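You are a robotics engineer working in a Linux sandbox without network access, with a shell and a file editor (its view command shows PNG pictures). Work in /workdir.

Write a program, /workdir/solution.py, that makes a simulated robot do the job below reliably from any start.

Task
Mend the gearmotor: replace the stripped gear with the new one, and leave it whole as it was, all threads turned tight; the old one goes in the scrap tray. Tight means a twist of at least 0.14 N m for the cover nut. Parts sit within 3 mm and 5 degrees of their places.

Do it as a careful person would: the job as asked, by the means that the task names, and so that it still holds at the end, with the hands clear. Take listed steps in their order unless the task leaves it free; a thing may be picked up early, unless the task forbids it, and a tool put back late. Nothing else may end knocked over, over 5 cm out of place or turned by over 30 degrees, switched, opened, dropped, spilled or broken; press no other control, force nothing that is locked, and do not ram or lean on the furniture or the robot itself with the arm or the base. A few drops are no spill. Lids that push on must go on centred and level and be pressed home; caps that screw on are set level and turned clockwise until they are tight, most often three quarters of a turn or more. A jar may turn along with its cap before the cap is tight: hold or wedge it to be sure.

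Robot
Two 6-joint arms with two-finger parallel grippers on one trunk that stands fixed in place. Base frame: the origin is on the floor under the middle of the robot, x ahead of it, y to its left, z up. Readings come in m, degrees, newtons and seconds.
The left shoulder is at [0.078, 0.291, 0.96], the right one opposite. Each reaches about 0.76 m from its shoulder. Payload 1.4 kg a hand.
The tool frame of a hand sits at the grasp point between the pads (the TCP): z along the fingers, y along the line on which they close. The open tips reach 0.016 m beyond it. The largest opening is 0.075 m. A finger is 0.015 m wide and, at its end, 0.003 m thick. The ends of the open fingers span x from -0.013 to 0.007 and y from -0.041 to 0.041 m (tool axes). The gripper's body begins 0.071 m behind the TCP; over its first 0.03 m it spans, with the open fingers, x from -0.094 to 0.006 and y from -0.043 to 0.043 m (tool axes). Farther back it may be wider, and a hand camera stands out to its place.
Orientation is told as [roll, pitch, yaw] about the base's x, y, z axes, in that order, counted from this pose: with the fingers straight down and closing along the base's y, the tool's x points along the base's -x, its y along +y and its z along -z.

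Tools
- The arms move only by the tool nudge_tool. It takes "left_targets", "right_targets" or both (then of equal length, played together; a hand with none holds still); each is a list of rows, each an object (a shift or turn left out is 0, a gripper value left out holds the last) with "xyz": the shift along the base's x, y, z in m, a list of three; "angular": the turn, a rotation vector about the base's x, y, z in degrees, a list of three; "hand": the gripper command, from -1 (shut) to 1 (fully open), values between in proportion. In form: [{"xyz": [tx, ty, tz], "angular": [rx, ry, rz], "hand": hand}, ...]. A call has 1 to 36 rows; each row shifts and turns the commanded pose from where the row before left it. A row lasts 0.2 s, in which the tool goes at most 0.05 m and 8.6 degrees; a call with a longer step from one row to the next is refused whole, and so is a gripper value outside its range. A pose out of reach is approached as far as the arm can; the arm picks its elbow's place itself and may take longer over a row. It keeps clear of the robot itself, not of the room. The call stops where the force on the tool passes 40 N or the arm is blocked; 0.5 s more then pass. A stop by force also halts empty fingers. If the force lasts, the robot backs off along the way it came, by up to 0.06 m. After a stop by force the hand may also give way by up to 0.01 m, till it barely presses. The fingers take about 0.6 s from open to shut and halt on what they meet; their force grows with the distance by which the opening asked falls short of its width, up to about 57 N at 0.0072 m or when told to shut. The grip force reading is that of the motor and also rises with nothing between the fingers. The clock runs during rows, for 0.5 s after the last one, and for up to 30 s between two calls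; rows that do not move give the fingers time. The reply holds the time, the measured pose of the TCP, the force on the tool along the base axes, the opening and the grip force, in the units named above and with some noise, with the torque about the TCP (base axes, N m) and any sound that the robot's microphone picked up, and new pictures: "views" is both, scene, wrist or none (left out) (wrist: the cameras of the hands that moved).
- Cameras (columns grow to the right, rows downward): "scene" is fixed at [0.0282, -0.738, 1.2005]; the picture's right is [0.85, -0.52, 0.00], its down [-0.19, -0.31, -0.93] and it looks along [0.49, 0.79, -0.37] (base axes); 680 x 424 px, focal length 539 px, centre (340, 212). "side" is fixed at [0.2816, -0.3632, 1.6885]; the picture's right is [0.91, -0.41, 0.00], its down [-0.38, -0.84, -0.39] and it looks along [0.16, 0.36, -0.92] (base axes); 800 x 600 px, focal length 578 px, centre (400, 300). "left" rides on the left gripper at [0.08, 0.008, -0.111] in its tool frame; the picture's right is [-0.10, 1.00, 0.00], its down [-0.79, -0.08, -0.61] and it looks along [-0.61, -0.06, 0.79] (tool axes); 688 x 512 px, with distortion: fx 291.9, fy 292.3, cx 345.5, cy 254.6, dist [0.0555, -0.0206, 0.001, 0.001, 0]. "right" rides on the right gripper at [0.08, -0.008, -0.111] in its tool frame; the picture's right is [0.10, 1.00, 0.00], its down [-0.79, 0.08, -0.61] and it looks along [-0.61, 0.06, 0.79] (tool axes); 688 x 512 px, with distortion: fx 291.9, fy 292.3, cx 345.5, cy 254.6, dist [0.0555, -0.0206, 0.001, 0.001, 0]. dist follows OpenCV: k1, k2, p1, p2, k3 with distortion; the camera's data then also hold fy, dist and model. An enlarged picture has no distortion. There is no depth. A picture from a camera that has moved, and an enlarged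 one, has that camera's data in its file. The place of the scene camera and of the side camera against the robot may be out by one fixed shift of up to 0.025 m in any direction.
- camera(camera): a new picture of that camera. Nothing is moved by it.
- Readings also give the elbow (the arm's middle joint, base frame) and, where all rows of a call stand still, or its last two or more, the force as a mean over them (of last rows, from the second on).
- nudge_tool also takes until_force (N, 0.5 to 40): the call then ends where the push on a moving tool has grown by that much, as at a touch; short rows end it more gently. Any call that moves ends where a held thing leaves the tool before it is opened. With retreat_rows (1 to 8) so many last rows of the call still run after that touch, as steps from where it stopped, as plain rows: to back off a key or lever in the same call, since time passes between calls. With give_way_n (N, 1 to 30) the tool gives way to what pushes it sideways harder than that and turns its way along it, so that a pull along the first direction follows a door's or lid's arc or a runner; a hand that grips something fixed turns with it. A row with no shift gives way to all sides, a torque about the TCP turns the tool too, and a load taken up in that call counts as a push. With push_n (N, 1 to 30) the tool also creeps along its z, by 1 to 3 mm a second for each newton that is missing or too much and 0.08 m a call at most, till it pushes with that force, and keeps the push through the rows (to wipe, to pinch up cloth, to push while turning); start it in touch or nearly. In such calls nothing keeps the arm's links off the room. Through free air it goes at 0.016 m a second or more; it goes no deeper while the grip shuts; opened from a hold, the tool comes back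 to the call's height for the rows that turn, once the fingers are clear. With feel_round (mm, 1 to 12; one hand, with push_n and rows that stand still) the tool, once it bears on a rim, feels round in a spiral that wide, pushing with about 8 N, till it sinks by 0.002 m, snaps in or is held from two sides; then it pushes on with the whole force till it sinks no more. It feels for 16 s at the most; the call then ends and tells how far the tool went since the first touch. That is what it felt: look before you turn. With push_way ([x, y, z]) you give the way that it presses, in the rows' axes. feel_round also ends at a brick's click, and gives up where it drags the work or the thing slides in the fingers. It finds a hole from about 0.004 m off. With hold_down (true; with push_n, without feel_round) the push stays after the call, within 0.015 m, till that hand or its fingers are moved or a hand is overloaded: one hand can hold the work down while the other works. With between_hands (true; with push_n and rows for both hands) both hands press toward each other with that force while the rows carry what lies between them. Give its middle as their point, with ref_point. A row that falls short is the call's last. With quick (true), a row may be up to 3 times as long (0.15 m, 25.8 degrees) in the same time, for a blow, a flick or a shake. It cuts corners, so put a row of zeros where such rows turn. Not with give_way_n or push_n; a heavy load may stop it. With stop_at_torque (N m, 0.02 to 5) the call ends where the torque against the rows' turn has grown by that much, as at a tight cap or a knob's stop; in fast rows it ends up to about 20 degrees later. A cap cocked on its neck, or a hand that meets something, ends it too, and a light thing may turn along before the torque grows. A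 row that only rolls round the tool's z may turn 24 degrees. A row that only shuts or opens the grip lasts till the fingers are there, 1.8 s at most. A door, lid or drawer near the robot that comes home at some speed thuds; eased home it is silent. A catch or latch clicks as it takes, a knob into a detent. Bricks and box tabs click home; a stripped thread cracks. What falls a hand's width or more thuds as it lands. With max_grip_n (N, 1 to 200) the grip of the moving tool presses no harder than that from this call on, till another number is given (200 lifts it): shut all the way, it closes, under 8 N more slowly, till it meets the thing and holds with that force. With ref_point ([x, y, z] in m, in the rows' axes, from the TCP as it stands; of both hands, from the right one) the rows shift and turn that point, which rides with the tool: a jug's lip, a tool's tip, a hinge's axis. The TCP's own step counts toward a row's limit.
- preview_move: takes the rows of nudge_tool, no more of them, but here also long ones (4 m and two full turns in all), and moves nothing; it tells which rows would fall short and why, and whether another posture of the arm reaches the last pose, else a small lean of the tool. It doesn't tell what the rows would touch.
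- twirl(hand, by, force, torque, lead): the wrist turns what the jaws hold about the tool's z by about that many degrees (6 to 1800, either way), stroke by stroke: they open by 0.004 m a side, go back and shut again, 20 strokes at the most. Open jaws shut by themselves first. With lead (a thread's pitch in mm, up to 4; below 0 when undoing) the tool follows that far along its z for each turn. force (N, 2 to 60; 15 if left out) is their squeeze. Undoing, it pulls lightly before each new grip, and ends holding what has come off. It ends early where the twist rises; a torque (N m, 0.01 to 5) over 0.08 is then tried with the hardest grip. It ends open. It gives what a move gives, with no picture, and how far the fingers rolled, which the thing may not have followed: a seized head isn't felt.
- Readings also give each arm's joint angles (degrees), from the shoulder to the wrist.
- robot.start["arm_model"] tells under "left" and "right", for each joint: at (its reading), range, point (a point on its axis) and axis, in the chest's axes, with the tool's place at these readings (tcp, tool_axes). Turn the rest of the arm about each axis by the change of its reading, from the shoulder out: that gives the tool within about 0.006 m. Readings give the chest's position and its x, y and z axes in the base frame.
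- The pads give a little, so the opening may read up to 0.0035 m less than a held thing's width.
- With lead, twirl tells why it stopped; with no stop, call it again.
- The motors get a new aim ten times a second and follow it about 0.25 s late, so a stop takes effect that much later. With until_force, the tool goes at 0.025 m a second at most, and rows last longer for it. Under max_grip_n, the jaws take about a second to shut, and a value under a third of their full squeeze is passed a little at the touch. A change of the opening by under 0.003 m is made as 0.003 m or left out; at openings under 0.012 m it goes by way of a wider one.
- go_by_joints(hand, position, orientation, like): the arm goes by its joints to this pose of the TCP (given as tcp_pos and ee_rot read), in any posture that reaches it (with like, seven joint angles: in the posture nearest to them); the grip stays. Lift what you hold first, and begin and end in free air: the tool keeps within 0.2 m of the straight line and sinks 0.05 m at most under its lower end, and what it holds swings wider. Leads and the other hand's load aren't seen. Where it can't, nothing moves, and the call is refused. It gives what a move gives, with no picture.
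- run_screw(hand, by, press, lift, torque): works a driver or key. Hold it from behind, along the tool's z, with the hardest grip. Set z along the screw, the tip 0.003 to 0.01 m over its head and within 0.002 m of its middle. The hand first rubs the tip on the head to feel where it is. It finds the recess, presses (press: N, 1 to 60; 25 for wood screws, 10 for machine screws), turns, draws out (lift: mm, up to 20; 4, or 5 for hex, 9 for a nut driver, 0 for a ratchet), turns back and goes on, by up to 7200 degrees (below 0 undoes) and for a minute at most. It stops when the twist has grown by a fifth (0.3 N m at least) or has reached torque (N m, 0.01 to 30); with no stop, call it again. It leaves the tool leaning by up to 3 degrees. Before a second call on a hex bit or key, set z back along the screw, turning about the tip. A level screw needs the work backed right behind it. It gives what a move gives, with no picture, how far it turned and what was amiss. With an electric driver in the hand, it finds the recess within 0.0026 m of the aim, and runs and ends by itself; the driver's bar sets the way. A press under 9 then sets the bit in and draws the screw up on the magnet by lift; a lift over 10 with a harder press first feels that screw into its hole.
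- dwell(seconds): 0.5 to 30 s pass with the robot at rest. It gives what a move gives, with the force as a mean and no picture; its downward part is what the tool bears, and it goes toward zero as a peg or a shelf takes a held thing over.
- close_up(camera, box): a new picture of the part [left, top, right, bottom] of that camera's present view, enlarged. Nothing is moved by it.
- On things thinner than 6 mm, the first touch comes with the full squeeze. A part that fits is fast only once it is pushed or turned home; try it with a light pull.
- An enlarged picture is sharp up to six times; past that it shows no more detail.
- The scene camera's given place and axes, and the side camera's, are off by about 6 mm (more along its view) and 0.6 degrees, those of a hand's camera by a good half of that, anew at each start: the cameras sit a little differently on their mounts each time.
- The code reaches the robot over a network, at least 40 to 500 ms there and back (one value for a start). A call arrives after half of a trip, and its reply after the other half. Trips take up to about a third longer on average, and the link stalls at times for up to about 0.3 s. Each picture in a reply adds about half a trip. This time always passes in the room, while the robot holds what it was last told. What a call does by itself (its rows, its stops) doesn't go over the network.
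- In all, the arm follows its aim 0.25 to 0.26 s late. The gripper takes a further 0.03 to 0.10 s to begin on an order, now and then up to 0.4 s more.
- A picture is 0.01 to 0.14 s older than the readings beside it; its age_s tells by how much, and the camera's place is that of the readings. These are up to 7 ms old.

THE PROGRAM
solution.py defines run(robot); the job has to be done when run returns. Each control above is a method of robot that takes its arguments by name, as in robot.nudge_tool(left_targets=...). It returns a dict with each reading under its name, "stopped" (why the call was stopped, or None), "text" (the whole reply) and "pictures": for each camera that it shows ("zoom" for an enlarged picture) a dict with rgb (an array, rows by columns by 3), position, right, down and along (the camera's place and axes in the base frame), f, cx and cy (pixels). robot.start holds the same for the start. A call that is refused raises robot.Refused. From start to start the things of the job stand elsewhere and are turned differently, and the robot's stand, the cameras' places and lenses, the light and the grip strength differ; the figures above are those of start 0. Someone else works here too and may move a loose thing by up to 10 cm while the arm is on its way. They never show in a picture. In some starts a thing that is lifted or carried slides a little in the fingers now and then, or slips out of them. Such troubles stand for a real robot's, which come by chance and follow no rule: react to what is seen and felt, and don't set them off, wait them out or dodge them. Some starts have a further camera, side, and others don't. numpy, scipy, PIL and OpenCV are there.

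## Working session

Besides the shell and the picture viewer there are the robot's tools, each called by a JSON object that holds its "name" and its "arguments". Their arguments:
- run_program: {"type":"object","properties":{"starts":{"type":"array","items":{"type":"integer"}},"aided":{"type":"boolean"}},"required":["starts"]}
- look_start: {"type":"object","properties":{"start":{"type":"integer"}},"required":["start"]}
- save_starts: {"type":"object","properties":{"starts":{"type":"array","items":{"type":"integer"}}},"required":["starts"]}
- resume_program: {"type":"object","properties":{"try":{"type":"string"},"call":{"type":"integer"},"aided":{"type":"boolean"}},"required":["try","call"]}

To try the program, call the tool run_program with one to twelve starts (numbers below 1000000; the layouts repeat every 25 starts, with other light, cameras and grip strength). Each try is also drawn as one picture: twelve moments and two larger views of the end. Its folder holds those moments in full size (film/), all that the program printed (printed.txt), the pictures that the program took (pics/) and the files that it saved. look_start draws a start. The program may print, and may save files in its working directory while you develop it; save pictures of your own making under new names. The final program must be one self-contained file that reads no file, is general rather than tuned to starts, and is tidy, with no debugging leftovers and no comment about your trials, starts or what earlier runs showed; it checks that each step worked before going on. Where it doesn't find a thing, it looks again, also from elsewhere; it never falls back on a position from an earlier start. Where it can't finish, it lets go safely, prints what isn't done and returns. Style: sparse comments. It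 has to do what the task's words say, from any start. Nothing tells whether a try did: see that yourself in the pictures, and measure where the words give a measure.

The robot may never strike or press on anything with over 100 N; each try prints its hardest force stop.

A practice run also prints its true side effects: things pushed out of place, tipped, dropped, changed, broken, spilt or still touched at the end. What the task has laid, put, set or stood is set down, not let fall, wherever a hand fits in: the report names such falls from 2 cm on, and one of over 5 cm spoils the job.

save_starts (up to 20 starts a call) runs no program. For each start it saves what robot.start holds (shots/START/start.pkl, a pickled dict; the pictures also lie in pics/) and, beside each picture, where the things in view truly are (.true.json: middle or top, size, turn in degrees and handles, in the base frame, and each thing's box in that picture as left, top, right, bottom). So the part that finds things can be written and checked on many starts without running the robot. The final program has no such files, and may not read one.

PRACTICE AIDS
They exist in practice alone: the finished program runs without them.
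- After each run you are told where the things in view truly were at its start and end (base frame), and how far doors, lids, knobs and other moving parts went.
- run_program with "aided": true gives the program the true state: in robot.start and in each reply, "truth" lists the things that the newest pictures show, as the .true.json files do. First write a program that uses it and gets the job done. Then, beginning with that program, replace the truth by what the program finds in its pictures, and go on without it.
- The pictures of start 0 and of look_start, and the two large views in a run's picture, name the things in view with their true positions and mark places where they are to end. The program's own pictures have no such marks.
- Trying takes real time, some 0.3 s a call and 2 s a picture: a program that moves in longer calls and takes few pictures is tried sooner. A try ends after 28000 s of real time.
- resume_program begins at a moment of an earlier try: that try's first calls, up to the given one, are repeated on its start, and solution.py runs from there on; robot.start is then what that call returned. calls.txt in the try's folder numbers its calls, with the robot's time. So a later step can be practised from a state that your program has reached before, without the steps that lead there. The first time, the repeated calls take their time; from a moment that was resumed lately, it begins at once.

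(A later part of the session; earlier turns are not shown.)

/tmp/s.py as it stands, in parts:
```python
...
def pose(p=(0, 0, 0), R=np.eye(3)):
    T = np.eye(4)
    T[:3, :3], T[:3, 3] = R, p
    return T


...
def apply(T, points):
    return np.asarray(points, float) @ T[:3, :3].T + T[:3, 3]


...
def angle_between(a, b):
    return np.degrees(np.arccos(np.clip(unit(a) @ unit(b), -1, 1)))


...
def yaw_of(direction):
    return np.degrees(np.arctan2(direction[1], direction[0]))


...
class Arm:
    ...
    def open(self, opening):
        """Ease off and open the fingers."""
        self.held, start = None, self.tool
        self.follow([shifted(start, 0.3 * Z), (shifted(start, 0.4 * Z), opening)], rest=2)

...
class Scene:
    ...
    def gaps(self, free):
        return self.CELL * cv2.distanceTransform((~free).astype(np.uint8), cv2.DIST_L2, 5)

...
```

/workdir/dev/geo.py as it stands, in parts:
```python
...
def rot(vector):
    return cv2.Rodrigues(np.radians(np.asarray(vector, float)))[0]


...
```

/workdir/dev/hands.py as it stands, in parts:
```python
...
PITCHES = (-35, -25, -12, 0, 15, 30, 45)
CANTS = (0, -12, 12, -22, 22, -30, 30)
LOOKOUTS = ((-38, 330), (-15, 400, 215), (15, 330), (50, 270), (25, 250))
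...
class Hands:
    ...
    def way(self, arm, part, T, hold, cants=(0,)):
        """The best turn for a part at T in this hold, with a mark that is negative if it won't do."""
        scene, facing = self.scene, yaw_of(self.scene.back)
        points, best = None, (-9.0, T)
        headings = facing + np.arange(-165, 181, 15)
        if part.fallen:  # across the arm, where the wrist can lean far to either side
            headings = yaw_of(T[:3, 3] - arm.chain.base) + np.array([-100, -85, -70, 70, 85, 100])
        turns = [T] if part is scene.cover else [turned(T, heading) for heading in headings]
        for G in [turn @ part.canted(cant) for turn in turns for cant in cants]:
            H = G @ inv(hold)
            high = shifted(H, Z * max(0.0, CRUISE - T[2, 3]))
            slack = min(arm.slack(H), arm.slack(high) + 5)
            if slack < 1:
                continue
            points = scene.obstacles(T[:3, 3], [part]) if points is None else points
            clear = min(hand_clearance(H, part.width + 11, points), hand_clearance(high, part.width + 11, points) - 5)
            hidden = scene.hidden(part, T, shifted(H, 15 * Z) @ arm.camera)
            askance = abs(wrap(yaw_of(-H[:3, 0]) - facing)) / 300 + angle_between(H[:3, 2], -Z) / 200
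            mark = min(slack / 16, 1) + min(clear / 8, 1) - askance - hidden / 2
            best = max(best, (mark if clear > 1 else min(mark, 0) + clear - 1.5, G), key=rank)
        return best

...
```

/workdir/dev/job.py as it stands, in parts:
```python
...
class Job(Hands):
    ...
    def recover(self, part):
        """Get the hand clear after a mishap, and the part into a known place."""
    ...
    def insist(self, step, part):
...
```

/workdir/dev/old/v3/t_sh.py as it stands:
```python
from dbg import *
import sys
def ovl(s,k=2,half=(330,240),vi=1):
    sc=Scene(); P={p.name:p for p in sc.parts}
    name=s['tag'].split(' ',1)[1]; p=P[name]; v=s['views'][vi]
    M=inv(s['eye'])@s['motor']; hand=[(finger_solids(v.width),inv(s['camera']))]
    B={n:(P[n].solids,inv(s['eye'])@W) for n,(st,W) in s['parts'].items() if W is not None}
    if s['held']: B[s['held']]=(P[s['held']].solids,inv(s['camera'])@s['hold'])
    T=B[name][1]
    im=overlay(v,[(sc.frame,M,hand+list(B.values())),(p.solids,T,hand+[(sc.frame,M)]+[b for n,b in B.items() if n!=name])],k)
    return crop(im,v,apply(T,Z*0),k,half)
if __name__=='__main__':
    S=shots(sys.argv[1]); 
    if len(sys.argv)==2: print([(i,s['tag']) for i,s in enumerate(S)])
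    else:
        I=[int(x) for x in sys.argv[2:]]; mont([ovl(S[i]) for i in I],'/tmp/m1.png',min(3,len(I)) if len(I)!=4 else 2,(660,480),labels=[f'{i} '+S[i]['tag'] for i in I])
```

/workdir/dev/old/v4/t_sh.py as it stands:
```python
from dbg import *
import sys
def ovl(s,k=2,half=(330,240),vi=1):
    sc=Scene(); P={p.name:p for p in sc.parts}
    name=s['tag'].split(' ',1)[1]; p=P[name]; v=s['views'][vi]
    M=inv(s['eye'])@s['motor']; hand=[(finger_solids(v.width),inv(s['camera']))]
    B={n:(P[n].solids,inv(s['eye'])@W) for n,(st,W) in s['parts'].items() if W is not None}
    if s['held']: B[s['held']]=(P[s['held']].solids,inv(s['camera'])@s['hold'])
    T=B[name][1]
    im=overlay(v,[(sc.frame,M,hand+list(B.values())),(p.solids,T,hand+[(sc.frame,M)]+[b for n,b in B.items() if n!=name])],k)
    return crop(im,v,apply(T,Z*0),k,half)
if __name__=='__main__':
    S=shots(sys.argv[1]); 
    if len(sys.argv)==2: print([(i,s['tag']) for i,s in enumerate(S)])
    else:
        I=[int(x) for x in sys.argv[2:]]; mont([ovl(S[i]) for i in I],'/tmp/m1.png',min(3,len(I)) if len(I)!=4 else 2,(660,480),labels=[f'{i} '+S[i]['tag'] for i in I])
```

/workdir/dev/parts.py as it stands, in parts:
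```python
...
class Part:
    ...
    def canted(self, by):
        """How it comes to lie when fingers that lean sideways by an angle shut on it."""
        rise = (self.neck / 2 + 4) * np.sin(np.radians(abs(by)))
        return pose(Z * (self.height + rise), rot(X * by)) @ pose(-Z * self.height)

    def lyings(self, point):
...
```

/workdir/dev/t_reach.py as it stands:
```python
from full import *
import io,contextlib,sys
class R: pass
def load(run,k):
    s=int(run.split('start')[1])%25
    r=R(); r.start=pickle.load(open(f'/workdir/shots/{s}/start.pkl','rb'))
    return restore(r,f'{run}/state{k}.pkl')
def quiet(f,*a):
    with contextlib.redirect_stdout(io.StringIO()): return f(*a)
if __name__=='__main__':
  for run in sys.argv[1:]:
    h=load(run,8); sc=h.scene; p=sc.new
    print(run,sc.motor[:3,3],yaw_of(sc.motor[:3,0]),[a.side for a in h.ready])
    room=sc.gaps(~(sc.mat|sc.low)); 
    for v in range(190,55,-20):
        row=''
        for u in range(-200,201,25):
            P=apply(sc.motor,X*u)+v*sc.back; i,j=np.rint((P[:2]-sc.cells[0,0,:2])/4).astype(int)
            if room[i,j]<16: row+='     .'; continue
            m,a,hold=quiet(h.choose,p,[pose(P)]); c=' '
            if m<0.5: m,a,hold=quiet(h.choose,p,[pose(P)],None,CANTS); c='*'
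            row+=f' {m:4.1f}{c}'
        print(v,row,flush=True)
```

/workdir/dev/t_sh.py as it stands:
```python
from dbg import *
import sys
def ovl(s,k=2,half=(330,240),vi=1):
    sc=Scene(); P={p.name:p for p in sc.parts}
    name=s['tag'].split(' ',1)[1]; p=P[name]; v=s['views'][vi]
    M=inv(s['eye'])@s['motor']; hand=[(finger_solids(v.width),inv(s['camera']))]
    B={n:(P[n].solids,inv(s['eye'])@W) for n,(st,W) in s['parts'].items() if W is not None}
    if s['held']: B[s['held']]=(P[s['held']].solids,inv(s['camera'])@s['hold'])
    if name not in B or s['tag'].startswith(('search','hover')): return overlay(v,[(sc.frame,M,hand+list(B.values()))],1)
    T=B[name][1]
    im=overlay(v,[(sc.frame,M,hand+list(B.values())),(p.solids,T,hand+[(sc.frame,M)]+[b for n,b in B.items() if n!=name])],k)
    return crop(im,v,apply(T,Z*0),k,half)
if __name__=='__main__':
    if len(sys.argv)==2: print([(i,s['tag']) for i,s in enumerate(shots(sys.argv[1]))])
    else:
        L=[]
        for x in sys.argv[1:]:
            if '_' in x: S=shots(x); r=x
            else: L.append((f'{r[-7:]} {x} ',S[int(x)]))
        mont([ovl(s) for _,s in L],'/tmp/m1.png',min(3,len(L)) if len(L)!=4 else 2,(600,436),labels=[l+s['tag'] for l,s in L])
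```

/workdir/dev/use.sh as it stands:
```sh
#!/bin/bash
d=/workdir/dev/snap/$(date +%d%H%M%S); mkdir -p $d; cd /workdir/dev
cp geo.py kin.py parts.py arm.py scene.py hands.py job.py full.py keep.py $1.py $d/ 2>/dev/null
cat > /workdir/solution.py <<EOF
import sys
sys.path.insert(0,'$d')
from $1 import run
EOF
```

{"name": "run_program", "arguments": {"starts": [0,21]}}

```text
start 0: the program ran to its end; ended at 534 s after 309 calls; force stops 0; side effects: none; picture: runs/034_start0/film.png
truly, at the start (base frame, m): new gear middle [0.375, -0.094, 0.747], turned 123.0 degrees; black gear middle [0.51, 0.111, 0.807], turned -90.0 degrees; blue gear middle [0.51, 0.085, 0.814], turned -90.0 degrees; gold gear middle [0.51, 0.058, 0.821], turned -90.0 degrees; output gear middle [0.51, 0.029, 0.839], turned -90.0 degrees; gear cover plate middle [0.51, 0.08, 0.841], turned -90.0 degrees; cover nut middle [0.51, 0.178, 0.845], turned -90.0 degrees; cover nut middle [0.51, -0.018, 0.845], turned -90.0 degrees; stripped gear middle [0.51, 0.137, 0.8], turned -90.0 degrees; scrap tray top [0.51, -0.3, 0.744], turned -90.0 degrees; scrap tray middle [0.51, -0.3, 0.757], turned -90.0 degrees
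truly, at the end (base frame, m): new gear middle [0.447, 0.008, 0.747], turned 70.0 degrees; black gear middle [0.51, 0.111, 0.807], turned -90.0 degrees; blue gear middle [0.51, 0.085, 0.814], turned -90.0 degrees; gold gear middle [0.51, 0.058, 0.821], turned -90.0 degrees; output gear middle [0.51, 0.029, 0.839], turned -90.0 degrees; gear cover plate middle [0.51, 0.08, 0.841], turned -90.0 degrees; cover nut middle [0.51, 0.178, 0.845], turned -90.0 degrees; cover nut middle [0.51, -0.018, 0.845], turned -90.0 degrees; stripped gear middle [0.51, 0.137, 0.8], turned -90.0 degrees; scrap tray top [0.51, -0.3, 0.744], turned -90.0 degrees; scrap tray middle [0.51, -0.3, 0.757], turned -90.0 degrees
d [ -0.72  -3.12   1.38  -8.77 -10.91  -0.01]
   sight new gear met 0.56 d [  1.71  -3.3   -2.17   9.87 -16.5   -0.  ]
   sight new gear met 0.29 d [-4.82 -0.12 11.39  1.77 21.12 -0.03]
   sight new gear met 0.59 d [  4.01   1.57  -1.23  -8.4  -14.45   0.  ]
   sight new gear met 0.33 d [ -4.11  -1.57   0.03  -0.38 -15.95   0.04]
   sight new gear met 0.43 d [  1.42  -0.24   1.09  -2.21 -16.32  -0.01]
   colour 0.53
  524.8 r at new gear [ 66.71 -63.72  15.54] w 22.9 F [1.  2.8 0. ] T [-0.01  0.   -0.01] 
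  526.2 r gripped [ 66.58 -65.01  17.03] w 0.0 F [0.1 0.9 0.1] T [-0.06  0.03  0.01] 
Trouble: the fingers missed the new gear.
Traceback (most recent call last):
  File "/workdir/dev/snap/28190720/exp21.py", line 13, in run
    for cant in (22,-30): h.insist(canted,p)
                          ~~~~~~~~^^^^^^^^^^
  File "/workdir/dev/snap/28190720/job.py", line 305, in insist
    raise Lost(f'the {part.name} could not be dealt with')
arm.Lost: the new gear could not be dealt with



............................................................................................................................................................................................................................................................................................................................................................................................................................................................................................................................................................................................................................................................................................................................................................................................................................................................................................................................................................................................................................................................................................................................................................................................................................................................................................................................................................................................................................................................................................................................................................

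start 21: the program ran to its end; ended at 467 s after 272 calls; force stops 1, the hardest at 40 N; side effects: none; picture: runs/034_start21/film.png
truly, at the start (base frame, m): new gear middle [0.381, -0.06, 0.747], turned -61.0 degrees; black gear middle [0.46, 0.111, 0.807], turned -90.0 degrees; blue gear middle [0.46, 0.085, 0.814], turned -90.0 degrees; gold gear middle [0.46, 0.058, 0.821], turned -90.0 degrees; output gear middle [0.46, 0.029, 0.839], turned -90.0 degrees; gear cover plate middle [0.46, 0.08, 0.841], turned -90.0 degrees; cover nut middle [0.46, 0.178, 0.845], turned -90.0 degrees; cover nut middle [0.46, -0.018, 0.845], turned -90.0 degrees; stripped gear middle [0.46, 0.137, 0.8], turned -90.0 degrees; scrap tray top [0.503, -0.143, 0.744], turned 147.0 degrees; scrap tray middle [0.503, -0.143, 0.757], turned 147.0 degrees
truly, at the end (base frame, m): new gear middle [0.397, 0.006, 0.747], turned 10.0 degrees; black gear middle [0.46, 0.111, 0.807], turned -90.0 degrees; blue gear middle [0.46, 0.085, 0.814], turned -90.0 degrees; gold gear middle [0.46, 0.058, 0.821], turned -90.0 degrees; output gear middle [0.46, 0.029, 0.839], turned -90.0 degrees; gear cover plate middle [0.46, 0.08, 0.841], turned -90.0 degrees; cover nut middle [0.46, 0.178, 0.845], turned -90.0 degrees; cover nut middle [0.46, -0.018, 0.845], turned -90.0 degrees; stripped gear middle [0.46, 0.137, 0.8], turned -90.0 degrees; scrap tray top [0.503, -0.143, 0.744], turned 147.0 degrees; scrap tray middle [0.503, -0.143, 0.757], turned 147.0 degrees
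 0.11  -1.41   1.96  -5.09 -18.58  -0.02]
   sight new gear met 0.4 d [  1.87  -4.23   2.32  -0.04 -10.24   0.01]
   sight new gear met 0.49 d [  1.54   0.39  -2.8    1.53 -10.25  -0.  ]
   sight new gear met 0.4 d [  4.64   3.97   6.58 -13.3   13.31  -0.  ]
   sight new gear met 0.46 d [-0.66  5.16  1.14 11.4  -2.69 -0.01]
   sight new gear met 0.42 d [  1.29  -0.29   0.95   4.98 -17.55  -0.  ]
   colour 0.51
  458.3 l at new gear [ 77.33 -63.89  13.76] w 23.0 F [-0.5 -0.6  1.8] T [ 0.01  0.01 -0.02] 
  459.8 l gripped [ 80.06 -64.77  17.67] w 0.0 F [-0.8 -0.5  0.2] T [ 0.04  0.   -0.03] 
Trouble: the fingers missed the new gear.
Traceback (most recent call last):
  File "/workdir/dev/snap/28190720/exp21.py", line 13, in run
    for cant in (22,-30): h.insist(canted,p)
                          ~~~~~~~~^^^^^^^^^^
  File "/workdir/dev/snap/28190720/job.py", line 305, in insist
    raise Lost(f'the {part.name} could not be dealt with')
arm.Lost: the new gear could not be dealt with



.........................................................................................................................................................................................................................................................................................................................................................................................................................................................................................................................................................................................................................................................................................................................................................................................................................................................................................................................................................................................................................................................................................................................................................................................................................................................................................................................................................................................................................................................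...................................................................................................
```

```bash
cd /workdir; for s in 0 21; do echo "--- $s"; grep -v 'sight .* met' runs/034_start$s/printed.txt | grep -v '^   \(fix\|choose\|bare\|colour\|shot\)' | cut -c1-170 | head -48; done
```

```text
--- 0
   anchor left True [  80.26    6.34 -110.96]
   anchor right True [  83.45   -9.15 -116.88]
motor [507.66  83.34 740.  ] -87.84939982686018
   found scrap tray [369.21  -4.84   0.04] tilt 1.1
   found new gear [ 169.7  -133.02   -0.21] tilt 0.4
== canted new gear at 65.5
CANT 22 1.8900000000000001
   97.5 r at new gear [ 173.35 -137.33   15.17] w 23.5 F [-1.6  0.5  2.9] T [-0.02  0.    0.02] 
   99.0 r gripped [ 168.31 -133.89   19.09] w 10.4 F [ 0.  -0.4  5.7] T [-0.04  0.05  0.  ] 
HOLD [ 2.4   7.44 -1.89 -0.09  0.06 -0.  ]
  115.7 r down 5 [  29.14 -134.2     2.7 ] w 10.4 F [-0.3 -2.8  3.9] T [-0.02  0.01 -0.01] 
== canted new gear at 119.2
CANT -30 1.6892781769470258
  138.2 r at new gear [  24.35 -133.46   15.3 ] w 23.2 F [0.2 1.8 0.1] T [0.01 0.02 0.02] 
  139.6 r gripped [  25.21 -132.96   16.64] w 0.0 F [-0.3 -0.9  0.9] T [0.01 0.   0.01] 
Trouble: the fingers missed the new gear.
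   found new gear [  30.09 -126.31    0.49] tilt 0.8
CANT -30 1.6892781769470258
  171.9 r at new gear [  27.33 -127.98   14.91] w 22.9 F [-0.1  0.8  1.2] T [ 0.    0.02 -0.02] 
  173.3 r gripped [  28.41 -127.73   15.07] w 0.0 F [ 0.1 -1.3  0.1] T [ 0.01 -0.02  0.01] 
Trouble: the fingers missed the new gear.
   found new gear [  35.   -117.86    3.78] tilt 0.8
CANT -30 1.691548202984791
  205.2 r at new gear [  32.16 -120.55   16.14] w 22.9 F [-0.3  2.6  0.7] T [0.02 0.05 0.01] 
  206.7 r gripped [  33.83 -121.04   15.21] w 0.0 F [0.  1.  0.6] T [-0.01 -0.01 -0.01] 
Trouble: the fingers missed the new gear.
   found new gear [  36.2  -112.48   -0.54] tilt 0.9
CANT -30 1.6892781769470258
  240.3 r at new gear [  35.58 -114.35   15.06] w 22.9 F [1.7 3.3 0.5] T [ 0.01 -0.04 -0.02] 
  241.7 r gripped [  37.06 -114.21   15.96] w 0.0 F [-0.1  0.9  0.2] T [-0.03  0.02  0.02] 
Trouble: the fingers missed the new gear.
   found new gear [  40.58 -107.15    0.08] tilt 0.9
CANT -30 1.6892781769470258
  275.4 r at new gear [  38.48 -108.89   15.39] w 22.9 F [1.4 1.4 0.8] T [ 0.01  0.03 -0.01] 
  276.9 r gripped [  39.78 -107.77   16.52] w 0.0 F [0.7 1.1 1.1] T [-0.01  0.   -0.01] 
Trouble: the fingers missed the new gear.
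   found new gear [ 48.15 -92.52   0.07] tilt 1.1
CANT -30 1.6892781769470258
  310.0 r at new gear [ 45.78 -93.81  15.14] w 22.9 F [0.6 2.5 0.4] T [0.01 0.05 0.02] 
  311.4 r gripped [ 46.58 -94.29  15.32] w 0.0 F [0.2 1.3 0.1] T [0.02 0.01 0.  ] 
Trouble: the fingers missed the new gear.
   found new gear [ 50.58 -88.9    0.19] tilt 1.0
CANT -30 1.6892781769470258
  344.7 r at new gear [ 48.25 -89.61  14.89] w 22.9 F [-0.1  0.1  0.9] T [-0.02  0.01  0.02] 
  346.5 r gripped [ 48.93 -88.54  15.93] w 0.0 F [ 0.2  1.4 -1.3] T [-0.04  0.    0.01] 
Trouble: the fingers missed the new gear.
   found new gear [ 57.92 -78.63   0.24] tilt 0.6
CANT -30 1.6892781769470258
--- 21
   anchor left True [  74.65    8.67 -110.13]
   anchor right True [  85.46  -13.44 -109.06]
motor [450.    86.04 740.  ] -88.62657979401226
   found scrap tray [220.6   39.77   0.21] tilt 2.7
   found new gear [142.94 -83.76  -0.24] tilt 1.9
== canted new gear at 67.4
CANT 22 1.7271510107219146
   91.4 l at new gear [141.03 -80.39  13.03] w 23.0 F [ 0.5 -1.2  0.1] T [0.01 0.01 0.04] 
   92.8 l gripped [140.72 -79.72  14.71] w 0.0 F [0.6 0.  0.4] T [ 0.04  0.   -0.02] 
Trouble: the fingers missed the new gear.
   found new gear [136.89 -66.13   0.92] tilt 1.2
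CANT 22 1.7271510107219146
  122.5 l at new gear [136.6  -66.12  13.93] w 23.0 F [ 1.9 -3.8 -1.1] T [ 0.04 -0.02 -0.01] 
  124.0 l gripped [138.72 -67.64  18.33] w 0.0 F [-0.2  0.4  1.7] T [ 0.03 -0.02 -0.04] 
Trouble: the fingers missed the new gear.
   found new gear [134.22 -65.22   1.04] tilt 1.3
CANT 22 1.7271510107219146
  157.6 l at new gear [133.94 -62.59  12.95] w 23.0 F [ 0.4 -0.3  0.3] T [ 0.05  0.02 -0.03] 
   follow: ['time: 158.8', "left joints allow a turn about the tool's z of: [140.0, -100.0]", 'stops so far: 1, the hardest at 40 N', 'stopped in row 1 (left hand): the f
Trouble: stopped in row 1 (left hand): the force on the tool passed its limit at 40 N (the readings are from after the stop); the commanded pose is now the measured one.
CANT 22 1.7302231837044086
  180.6 l at new gear [129.76 -62.9   12.16] w 23.0 F [-2.   1.1  2.2] T [ 0.02 -0.01 -0.03] 
  182.0 l gripped [134.49 -64.46  19.07] w 0.0 F [-0.2 -1.   0.7] T [ 0.03  0.02 -0.02] 
Trouble: the fingers missed the new gear.
   found new gear [121.72 -67.6    0.86] tilt 1.1
CANT 22 1.7271510107219146
  215.8 l at new gear [119.73 -65.08  12.6 ] w 23.0 F [ 0.6 -1.3  1.1] T [ 0.    0.03 -0.02] 
  217.3 l gripped [121.47 -65.51  18.6 ] w 0.0 F [-0.2  0.1  0.1] T [0.02 0.01 0.  ] 
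Trouble: the fingers missed the new gear.
   found new gear [103.73 -66.12   0.71] tilt 1.3
CANT 22 1.7763910622157928
  250.7 l at new gear [103.3  -64.14  13.67] w 23.0 F [ 1.8 -2.5  0.3] T [ 0.07  0.03 -0.03] 
  252.2 l gripped [108.15 -64.11  18.94] w 0.0 F [-0.7  0.1  0.6] T [-0.01  0.    0.02] 
Trouble: the fingers missed the new gear.
   found new gear [ 99.83 -64.47   0.46] tilt 0.7
CANT 22 1.7763910622157928
  287.3 l at new gear [101.7  -63.04  13.71] w 23.0 F [ 0.9 -2.6  0.7] T [ 0.05 -0.01 -0.04] 
  288.8 l gripped [104.54 -64.77  18.3 ] w 0.0 F [ 0.3 -0.4  0.5] T [ 0.04  0.   -0.01] 
Trouble: the fingers missed the new gear.
   found new gear [ 95.5  -65.12   0.52] tilt 0.9
CANT 22 1.7763910622157928
  321.8 l at new gear [ 97.02 -64.74  13.06] w 23.0 F [ 0.4 -0.6  1.2] T [-0.01  0.    0.  ] 
  323.2 l gripped [101.42 -64.82  18.89] w 0.0 F [ 0.4 -0.7  1.5] T [ 0.03  0.03 -0.01] 
Trouble: the fingers missed the new gear.
   found new gear [ 94.03 -64.82   0.4 ] tilt 1.0
CANT 22 1.7763910622157928
  358.8 l at new gear [ 94.64 -63.28  13.36] w 23.0 F [ 0.5 -2.3  0.8] T [ 0.06  0.04 -0.02] 
  360.2 l gripped [ 97.19 -64.1   18.25] w 0.0 F [ 0.2 -1.1 -0.5] T [ 0.02 -0.01  0.  ] 
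```

```bash
cd /workdir/dev; cat > t_reach2.py <<'EOF'
from t_reach import *
for run in sys.argv[1:]:
    h=load(run,8); sc=h.scene; p=sc.new
    print(run,sc.motor[:3,3],yaw_of(sc.motor[:3,0]),[a.side for a in h.ready])
    room=sc.gaps(~(sc.mat|sc.low)); 
    for v in range(190,55,-20):
        row=''
        for u in range(-100,201,25):
            P=apply(sc.motor,X*u)+v*sc.back; i,j=np.rint((P[:2]-sc.cells[0,0,:2])/4).astype(int)
            if room[i,j]<16: row+='          .'; continue
            for c in (0,4,8,12,16,22):
                m,a,hold=quiet(h.choose,p,[pose(P)],None,(c,-c) if c else (0,))
                if m>0.3: break
            row+=f' {m:4.1f}{a.side[0]}{angle_between(hold[2,:3],-Z):02.0f}/{c:<2d}'
        print(v,row,flush=True)
EOF
time python t_reach2.py 031_start118 030_start6 030_start16
```

```text
031_start118 [498.92 129.91 740.  ] -90.49455960014788 ['left', 'right']
190   1.1l40/4           .          .          .          .          .          .          .          .          .          .          .          .
170   1.7l40/0           .          .          .          .          .          .          .          .          .          .          .          .
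150   1.6l40/0   1.6l40/0   1.4l40/0   0.6l40/4           .          .          .          .          .          .          .          .          .
130   1.7l30/0   1.6l40/0   1.4l40/0   1.3l40/0   1.1l40/8   0.9l40/8   0.6l40/8   1.1l40/12  0.6l40/12  0.5l40/16  0.6r40/16          .          .
110   1.8l30/0   1.7l30/0   1.6l30/0   1.4l40/4   1.3l40/4   1.0l40/4   0.9l40/12  0.6l40/8   1.1l40/16  0.9r40/12  1.1r40/0   1.6r40/0   1.8r40/0 
90   1.6l30/0   1.6l30/0   1.5l30/0   1.6l30/0   1.3l30/0   1.3l30/0   1.3l30/0   0.8l30/0   1.1l30/8   0.8r40/4   1.7r40/0   1.8r40/0   1.8r40/0 
70   1.6l20/0   1.6l20/0   1.6l20/0   1.6l20/0   1.4l20/0   1.3l30/0   0.4l30/0   0.6l30/8   0.5l30/12  0.7r40/0   1.6r40/0   1.3r40/0   1.8r40/0 
030_start6 [505.71 231.21 740.  ] -89.05961114431348 ['left', 'right']
190           .          .          .          .          .          .          .          .          .          .          .          .          .
170           .          .          .          .          .          .          .          .          .          .          .          .          .
150           .          .          .          .          .          .          .          .          .          .          .          .          .
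130           .          .          .          .          .  0.3l40/12  0.7l40/12  1.1l40/12  0.7l40/4   0.8l40/0   0.9l40/4   1.2l40/4   0.6l40/8 
110   1.7l30/0   1.6l40/0   1.1l40/0   0.5l30/4   1.3l40/8   0.8l40/8   1.0l30/12  0.6l40/8   0.9l40/0   1.3l40/0   1.3l40/0   1.8l40/0   1.7l40/0 
90   1.6l30/0   1.6l30/0   1.5l30/0   1.5l30/0   1.3l30/0   1.4l30/0   1.3l30/0   1.5l30/0   1.4l30/0   1.4l30/0   1.2l30/0   1.8l40/0   1.8l40/0 
70   1.5l20/0   1.5l20/0   1.5l20/0   1.5l20/0   1.5l20/0   1.5l20/0   1.2l20/0   0.8l20/0   0.7l20/4   0.7l30/0   1.7l30/0   1.8l30/0   1.8l40/0 
030_start16 [ 480.18 -232.46  740.  ] -133.8069684474436 ['left', 'right']
190   1.6r40/0   1.6r40/0   1.6r40/0   1.8r30/0   1.9r30/0           .          .          .          .          .          .          .          .
170   1.6r40/0   1.6r40/0   1.7r30/0   1.7r30/0   1.7r30/0   1.8r20/0   1.9r20/0   1.9r20/0           .          .          .          .          .
150   1.6r40/0   1.6r30/0   1.6r30/0   1.6r30/0   1.8r20/0   1.8r20/0   1.8r20/0   1.8r20/0           .  1.8r20/0   1.8r30/0           .          .
130   1.6r40/0   1.6r30/0   1.6r30/0   1.7r20/0   1.3r20/0   1.7r20/0   1.9r10/0   1.0r10/0           .  1.2r10/0   1.8r20/0   1.9r20/0   1.9r20/0 
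110   1.6r30/0   1.6r30/0   1.6r20/0   1.3r20/0   1.1r20/0   1.3r30/0   1.9r10/0   1.1r20/0   1.1r00/0           .          .  1.7r10/0   2.0r10/0 
90   1.6r30/0   1.6r30/0   1.8r20/0   1.2r20/0   1.3r10/0   1.2r30/0   1.9r00/0   1.9r00/0   1.6r00/0   1.1r00/0           .          .          .
70   1.4r40/0   1.5r30/0   1.6r20/0   1.6r00/0   1.2r10/0   1.2r10/0   2.0r00/0   2.0r00/0   1.9r00/0   1.3r00/0  -0.6r30/22  0.9r20/0           .
real	0m30.025s
user	0m29.672s
sys	0m0.174s
```

```bash
cd /workdir/dev; python - <<'EOF'
def edit(p,*pairs):
    s=open(p).read()
    for a,b in pairs:
        assert a in s,a
        s=s.replace(a,b)
    open(p,'w').write(s)
edit('parts.py',("""        rise = (self.neck / 2 + 4) * np.sin(np.radians(abs(by)))
        return pose(Z * (self.height + rise), rot(X * by)) @ pose(-Z * self.height)
""","""        return pose(Z * self.height, rot(X * by)) @ pose(-Z * self.height)
"""))
edit('hands.py',("CANTS = (0, -12, 12, -22, 22, -30, 30)","CANTS = (0, -5, 5, -10, 10, -15, 15)"),
("        for G in [turn @ part.canted(cant) for turn in turns for cant in cants]:\n","        for turn, cant in itertools.product(turns, cants):\n            G = turn @ part.canted(cant)\n"),
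("- askance - hidden / 2\n","- askance - hidden / 2 - abs(cant) / 30\n"))
edit('exp21.py',("        for cant in (22,-30): h.insist(canted,p)\n","""        H=h.holds; h.holds=lambda p:H(p)[3:]
        for cant in (15,-10,-15):
            try: canted(p)
            except Trouble as t: print('Trouble',t); h.recover(p)
        del h.holds
"""))
EOF
cat > /workdir/dev/ed.py <<'EOF'
def edit(p,*pairs):
    p='/workdir/dev/'+p; s=open(p).read()
    for a,b in pairs:
        assert s.count(a)==1,(s.count(a),a)
        s=s.replace(a,b)
    open(p,'w').write(s)
EOF
cd ..; bash dev/use.sh exp21
```

```text
(no output)
```

{"name": "run_program", "arguments": {"starts": [0,21]}}

```text
start 0: the program ran to its end; ended at 216 s after 132 calls; force stops 0; side effects: none; picture: runs/035_start0/film.png
truly, at the start (base frame, m): new gear middle [0.375, -0.094, 0.747], turned 123.0 degrees; black gear middle [0.51, 0.111, 0.807], turned -90.0 degrees; blue gear middle [0.51, 0.085, 0.814], turned -90.0 degrees; gold gear middle [0.51, 0.058, 0.821], turned -90.0 degrees; output gear middle [0.51, 0.029, 0.839], turned -90.0 degrees; gear cover plate middle [0.51, 0.08, 0.841], turned -90.0 degrees; cover nut middle [0.51, 0.178, 0.845], turned -90.0 degrees; cover nut middle [0.51, -0.018, 0.845], turned -90.0 degrees; stripped gear middle [0.51, 0.137, 0.8], turned -90.0 degrees; scrap tray top [0.51, -0.3, 0.744], turned -90.0 degrees; scrap tray middle [0.51, -0.3, 0.757], turned -90.0 degrees
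truly, at the end (base frame, m): new gear middle [0.431, 0.084, 0.747], turned 156.0 degrees; black gear middle [0.51, 0.111, 0.807], turned -90.0 degrees; blue gear middle [0.51, 0.085, 0.814], turned -90.0 degrees; gold gear middle [0.51, 0.058, 0.821], turned -90.0 degrees; output gear middle [0.51, 0.029, 0.839], turned -90.0 degrees; gear cover plate middle [0.51, 0.08, 0.841], turned -90.0 degrees; cover nut middle [0.51, 0.178, 0.845], turned -90.0 degrees; cover nut middle [0.51, -0.018, 0.845], turned -90.0 degrees; stripped gear middle [0.51, 0.137, 0.8], turned -90.0 degrees; scrap tray top [0.51, -0.3, 0.744], turned -90.0 degrees; scrap tray middle [0.51, -0.3, 0.757], turned -90.0 degrees
5. 123.  68.]
   shot 14 over new gear
   sight new gear met 0.89 d [ 2.08 -3.39  0.09  0.28 -0.33 -0.  ]
   colour 0.91
   fix left True  0.71 maha 11.7 dtool [ 1.99 -0.72 -2.23] [-0.81 -0.26  0.06] [-49.  57.  82.  50. 123.  68.]
   shot 15 over new gear
   sight new gear met 0.85 d [ 0.31  0.64 -0.51 -0.24 -0.19 -0.  ]
   colour 0.3
Traceback (most recent call last):
  File "/workdir/dev/snap/28200047/exp21.py", line 22, in run
    h.turn_over(p); del h.flip_cost; h.find(p)
    ~~~~~~~~~~~^^^
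  File "/workdir/dev/snap/28200047/hands.py", line 425, in turn_over
    self.seize(arm, part, hold, grasp)
    ~~~~~~~~~~^^^^^^^^^^^^^^^^^^^^^^^^
  File "/workdir/dev/snap/28200047/hands.py", line 335, in seize
    self.check_place(arm, part, (3, 3, 1.5, 1, 1, 2))
    ~~~~~~~~~~~~~~~~^^^^^^^^^^^^^^^^^^^^^^^^^^^^^^^^^
  File "/workdir/dev/snap/28200047/hands.py", line 167, in check_place
    raise Trouble(f'the {part.name} is not where it was')
arm.Trouble: the new gear is not where it was



............................................................................................................................................................................................................................................................................................................................................................................................................................................................................................................................................................................................................................................................................................................................................................................................................................................................................................................................................................................................................................................................................................................................................................................................................................................................................................................................................................................................................................................................................................................................................................

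start 21: the program ran to its end; ended at 440 s after 263 calls; force stops 0; side effects: none; picture: runs/035_start21/film.png
truly, at the start (base frame, m): new gear middle [0.381, -0.06, 0.747], turned -61.0 degrees; black gear middle [0.46, 0.111, 0.807], turned -90.0 degrees; blue gear middle [0.46, 0.085, 0.814], turned -90.0 degrees; gold gear middle [0.46, 0.058, 0.821], turned -90.0 degrees; output gear middle [0.46, 0.029, 0.839], turned -90.0 degrees; gear cover plate middle [0.46, 0.08, 0.841], turned -90.0 degrees; cover nut middle [0.46, 0.178, 0.845], turned -90.0 degrees; cover nut middle [0.46, -0.018, 0.845], turned -90.0 degrees; stripped gear middle [0.46, 0.137, 0.8], turned -90.0 degrees; scrap tray top [0.503, -0.143, 0.744], turned 147.0 degrees; scrap tray middle [0.503, -0.143, 0.757], turned 147.0 degrees
truly, at the end (base frame, m): new gear middle [0.387, 0.091, 0.747], turned -112.0 degrees; black gear middle [0.46, 0.111, 0.807], turned -90.0 degrees; blue gear middle [0.46, 0.085, 0.814], turned -90.0 degrees; gold gear middle [0.46, 0.058, 0.821], turned -90.0 degrees; output gear middle [0.46, 0.029, 0.839], turned -90.0 degrees; gear cover plate middle [0.46, 0.08, 0.841], turned -90.0 degrees; cover nut middle [0.46, 0.178, 0.845], turned -90.0 degrees; cover nut middle [0.46, -0.018, 0.845], turned -90.0 degrees; stripped gear middle [0.46, 0.137, 0.8], turned -90.0 degrees; scrap tray top [0.503, -0.143, 0.744], turned 147.0 degrees; scrap tray middle [0.503, -0.143, 0.757], turned 147.0 degrees
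.44 1.8  0.  ]
   sight new gear met 0.32 d [  0.55   7.03   6.76 -10.57  -0.75  -0.  ]
   sight new gear met 0.05 d [ -1.65   5.89   7.53 -12.26 -36.25   0.  ]
   sight new gear met 0.05 d [  1.     3.59  -0.63 -11.44  -5.85   0.04]
   colour 0.64
   found new gear [-10.36 -74.97  -0.33] tilt 0.7
   choose new gear l0:1.23 l10:0.96 l20:1.33 l30:1.85 l40:1.80 r0:0.94 r10:0.32 r20:1.16 r30:1.85 r40:1.80
   choose new gear l0:1.23 l10:0.96 l20:1.33 l30:1.85 l40:1.80
   choose new gear r0:0.94 r10:0.32 r20:1.16 r30:1.85 r40:1.80
   choose new gear 
   choose new gear 
Trouble: the new gear can't be brought within reach.
Traceback (most recent call last):
  File "/workdir/dev/snap/28200047/exp21.py", line 27, in run
    h.insist(lambda p:h.stage(p,sc.motor@p.home),p)
    ~~~~~~~~^^^^^^^^^^^^^^^^^^^^^^^^^^^^^^^^^^^^^^^
  File "/workdir/dev/snap/28200047/job.py", line 305, in insist
    raise Lost(f'the {part.name} could not be dealt with')
arm.Lost: the new gear could not be dealt with



.........................................................................................................................................................................................................................................................................................................................................................................................................................................................................................................................................................................................................................................................................................................................................................................................................................................................................................................................................................................................................................................................................................................................................................................................................................................................................................................................................................................................................................................................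...................................................................................................
```

```bash
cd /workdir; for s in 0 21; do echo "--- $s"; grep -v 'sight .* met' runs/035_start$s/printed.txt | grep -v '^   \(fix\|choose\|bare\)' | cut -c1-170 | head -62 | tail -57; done
```

```text
--- 0
   colour 0.97
   colour 0.97
   colour 0.64
   colour 0.96
   colour 0.95
   colour 0.96
   colour 0.95
   colour 0.94
   colour 0.94
   colour 1.0
   colour 0.95
   colour 0.95
   colour 0.93
   colour 0.93
   colour 0.95
   colour 0.9
   colour 0.9
   colour 0.9
   colour 0.79
   colour 0.88
   colour 0.81
   colour 0.98
   colour 0.98
   colour 0.98
   found scrap tray [379.64   3.22   0.07] tilt 0.8
   colour 0.89
   colour 0.92
   colour 0.89
   colour 0.82
   colour 0.83
   colour 0.75
   colour 0.72
   colour 0.95
   colour 0.92
   colour 0.37
   colour 0.98
   colour 0.98
   colour 0.83
   colour 0.88
   colour 0.55
   colour 0.96
   colour 0.78
   colour 0.59
   colour 0.93
   colour 0.93
   colour 0.95
   colour 0.82
   colour 0.83
   colour 0.73
   colour 0.79
   colour 0.71
   colour 0.6
   colour 0.73
   colour 0.97
   colour 0.77
   colour 0.94
   colour 0.86
--- 21
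   colour 0.93
   colour 0.94
   colour 0.93
   colour 0.9
   colour 0.9
   colour 0.92
   colour 0.99
   colour 0.99
   colour 0.99
   colour 1.0
   colour 1.0
   colour 1.0
   colour 0.97
   colour 0.97
   colour 0.97
   colour 0.96
   colour 0.96
   colour 0.96
   colour 0.84
   colour 0.81
   colour 0.87
   colour 0.86
   colour 0.86
   colour 0.86
   found scrap tray [223.6   38.32   0.02] tilt 2.5
   colour 0.68
   colour 0.86
   colour 0.58
   colour 0.78
   colour 0.86
   colour 0.84
   colour 0.89
   colour 0.86
   colour 0.0
   colour 0.88
   colour 0.16
   colour 0.83
   colour 0.89
   colour 0.69
   colour 0.83
   colour 0.87
   colour 0.8
   colour 0.81
   colour 0.74
   colour 0.78
   colour 0.36
   colour 0.76
   colour 0.58
   colour 0.71
   colour 0.64
   colour 0.33
   colour 0.73
   colour 0.53
   found new gear [138.37 -78.63  -0.3 ] tilt 1.0
CANT 15 1.3055410199719686
   shot 2 over new gear
   colour 0.74
```

```bash
cd /workdir; cat > dev/pr.sh <<'EOF'
#!/bin/bash
# usage: pr.sh run [first line] [last line]
grep -v 'sight .* met' /workdir/runs/$1/printed.txt | grep -v '^   \(fix\|choose\|bare\|colour\|anchor\)' | grep -v '^\.\.\.\|^$' | sed 's/  */ /g' | cut -c1-${W:-150} | sed -n "${2:-1},${3:-80}p"
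EOF
for s in 0 21; do echo "--- $s"; bash dev/pr.sh 035_start$s 1 75; done; python dev/t_sh.py 035_start0 13 14 15
```

```text
--- 0
motor [507.2 83.87 740. ] -87.81489676008967
 shot 0 search new gear
 shot 1 search new gear
 found scrap tray [379.64 3.22 0.07] tilt 0.8
 found new gear [ 170.36 -133.3 -0.23] tilt 0.3
CANT 15 1.2555410199719685
 shot 2 over new gear
 shot 3 over new gear
 100.6 l at new gear [ 175.86 -135.25 12.07] w 23.2 F [ 0.6 -1.6 1.1] T [ 0.01 0. -0.03] 
 102.1 l gripped [ 176.28 -135.86 11.94] w 11.6 F [-1.2 -0.4 2.9] T [-0.03 -0.01 -0.07] 
 shot 4 held new gear
HOLD [ 0.32 -0.77 -0.54 -6.6 1.06 0. ]
 shot 5 hover new gear
 117.2 l down 5 [ -6.67 -81.86 -0.48] w 10.4 F [-2.1 0.9 4.3] T [-0.1 0.03 -0.01] 
CANT -10 1.4902082383094855
 shot 6 over new gear
 shot 7 over new gear
 137.2 l at new gear [ -7.72 -78.03 10.31] w 23.2 F [-0.6 -0.3 0.2] T [0.02 0. 0.02] 
 138.7 l gripped [ -7.2 -76.71 11.35] w 10.4 F [-1.8 0.5 3.5] T [ 0.07 -0.01 0.04] 
 shot 8 held new gear
HOLD [ 2.5 -0.56 0.18 3.21 0.15 -0. ]
 shot 9 hover new gear
 152.6 l down 5 [ -6.17 -83.22 -0.26] w 10.4 F [-0.6 0.7 3.9] T [0.08 0.15 0. ] 
CANT -15 1.3055410199719686
 shot 10 over new gear
 shot 11 over new gear
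 172.3 l at new gear [ -5.44 -79.41 11.07] w 23.2 F [-2.1 1.2 0.9] T [-0.01 -0.02 0.02] 
 173.7 l gripped [ -5.2 -79.25 11.45] w 10.7 F [-1.5 0.6 1.2] T [ 0.07 -0.03 0. ] 
 shot 12 held new gear
HOLD [ 1.05 -0.5 3.06 0.07 -0.14 -0. ]
 shot 13 hover new gear
 188.1 l down 5 [ -6.88 -81.43 4.36] w 10.1 F [-2. 1.5 6.7] T [ 0. 0.04 -0.02] 
STEP 0 call 122
 turn over left tilt 1 heading, pitch [240. -35.] then 45 cost -82 [ -7.3 -82.98 0. ]
 shot 14 over new gear
 shot 15 over new gear
Traceback (most recent call last):
 File "/workdir/dev/snap/28200047/exp21.py", line 22, in run
 h.turn_over(p); del h.flip_cost; h.find(p)
 ~~~~~~~~~~~^^^
 File "/workdir/dev/snap/28200047/hands.py", line 425, in turn_over
 self.seize(arm, part, hold, grasp)
 ~~~~~~~~~~^^^^^^^^^^^^^^^^^^^^^^^^
 File "/workdir/dev/snap/28200047/hands.py", line 335, in seize
 self.check_place(arm, part, (3, 3, 1.5, 1, 1, 2))
 ~~~~~~~~~~~~~~~~^^^^^^^^^^^^^^^^^^^^^^^^^^^^^^^^^
 File "/workdir/dev/snap/28200047/hands.py", line 167, in check_place
 raise Trouble(f'the {part.name} is not where it was')
arm.Trouble: the new gear is not where it was
--- 21
motor [450.06 85.79 740. ] -88.61458270037738
 shot 0 search new gear
 shot 1 search new gear
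 found scrap tray [223.6 38.32 0.02] tilt 2.5
 found new gear [138.37 -78.63 -0.3 ] tilt 1.0
CANT 15 1.3055410199719686
 shot 2 over new gear
 shot 3 over new gear
 102.8 l at new gear [141.09 -79.01 11.7 ] w 23.0 F [-1.3 1.8 1.9] T [-0.04 -0.02 -0.03] 
 104.3 l gripped [143.11 -77.87 15.04] w 10.3 F [-0.2 0.1 1.1] T [ 0.02 -0.02 -0.05] 
 shot 4 held new gear
HOLD [ 1.25 -0.35 1.9 -1.93 -1.79 0. ]
 shot 5 hover new gear
 120.4 l down 5 [ -3.85 -84.81 -1.65] w 10.1 F [ 0.2 -0.3 1.2] T [ 0.04 -0.01 0.03] 
CANT -10 1.4902082383094855
 shot 6 over new gear
 shot 7 over new gear
 140.6 l at new gear [ -3.65 -83.16 10.79] w 23.3 F [-1.2 0.9 2.7] T [ 0.04 -0.05 0.02] 
 142.0 l gripped [ -1.55 -80.54 12.44] w 10.3 F [-2. 0.5 4.9] T [0.02 0.04 0.03] 
 shot 8 held new gear
HOLD [ 4.78 -2.71 0.66 2.29 0.41 -0. ]
 shot 9 hover new gear
 156.1 l down 5 [ -3.65 -85.22 -0.54] w 10.3 F [-2.4 0.8 8. ] T [0.15 0.12 0.03] 
CANT -15 1.3055410199719686
 shot 10 over new gear
 shot 11 over new gear
 176.3 l at new gear [ -0.28 -81.88 11.47] w 23.3 F [-1. 0.3 2.4] T [0. 0. 0.02] 
 177.8 l gripped [ 5.03 -77.32 14.47] w 10.3 F [-0.4 0. 3.3] T [-0.02 -0.05 0.01] 
 shot 12 held new gear
HOLD [-1.91 -2.29 1.31 -0.02 -0.07 0. ]
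 shot 13 hover new gear
 192.6 l down 5 [ -3.08 -83.05 0.58] w 10.1 F [-1.9 1.8 4.9] T [ 0.08 0.06 -0.02] 
STEP 0 call 121
 turn over left tilt 1 heading, pitch [235. -35.] then 45 cost -82 [ -4.29 -85.98 0. ]
 shot 14 over new gear
 shot 15 over new gear
 217.7 l at new gear [ 0.36 -71.14 6.16] w 47.3 F [-0.8 1. 0.7] T [0.02 0.01 0.01] 
 219.2 l gripped [ 0.75 -71.09 6.03] w 34.8 F [-0.9 -0.4 0.4] T [ 0.05 -0.01 -0.01] 
 shot 16 hover new gear
 236.6 l down 5 [ -3.78 -86.59 -2.92] w 34.8 F [-0.1 0.6 3.5] T [-0.01 0.03 0. ] 
 shot 17 search new gear
 found new gear [ -9.63 -73.1 0. ] tilt 1.0
 turn over left tilt 1 heading, pitch [237. -35.] then 45 cost -82 [ -4.29 -85.98 0. ]
 shot 18 over new gear
 shot 19 over new gear
 267.1 l at new gear [-12.93 -69.68 6.05] w 47.8 F [-1. 1.2 1.5] T [ 0. -0.04 0. ] 
 269.0 l gripped [-12.78 -69.2 5.82] w 34.6 F [-0.2 0.5 0.5] T [0.03 0.02 0.01] 
 shot 20 hover new gear
 286.2 l down 5 [ -5.37 -85.48 -1.54] w 34.6 F [-0.3 -0.8 3.7] T [0.04 0.03 0.02] 
 shot 21 search new gear
 found new gear [-10.3 -74.91 -0.4 ] tilt 0.9
STEP 1 call 172
== <lambda> new gear at 297.7
Trouble: the new gear can't be brought within reach.
 shot 22 search new gear
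 found new gear [-10.42 -74.94 -0.33] tilt 0.6
Trouble: the new gear can't be brought within reach.
 shot 23 search new gear
 found new gear [-10.39 -75.02 -0.22] tilt 0.8
Trouble: the new gear can't be brought within reach.
 shot 24 search new gear
 found new gear [-10.07 -75.01 -0.38] tilt 0.7
Trouble: the new gear can't be brought within reach.
 shot 25 search new gear
 found new gear [-10.25 -74.97 -0.34] tilt 0.7
Trouble: the new gear can't be brought within reach.
 shot 26 search new gear
 found new gear [-10.1 -74.95 -0.4 ] tilt 0.7
Trouble: the new gear can't be brought within reach.
 shot 27 search new gear
 found new gear [-10.25 -74.97 -0.29] tilt 0.8
Trouble: the new gear can't be brought within reach.
 shot 28 search new gear
 found new gear [-10.1 -74.91 -0.44] tilt 0.7
Trouble: the new gear can't be brought within reach.
```

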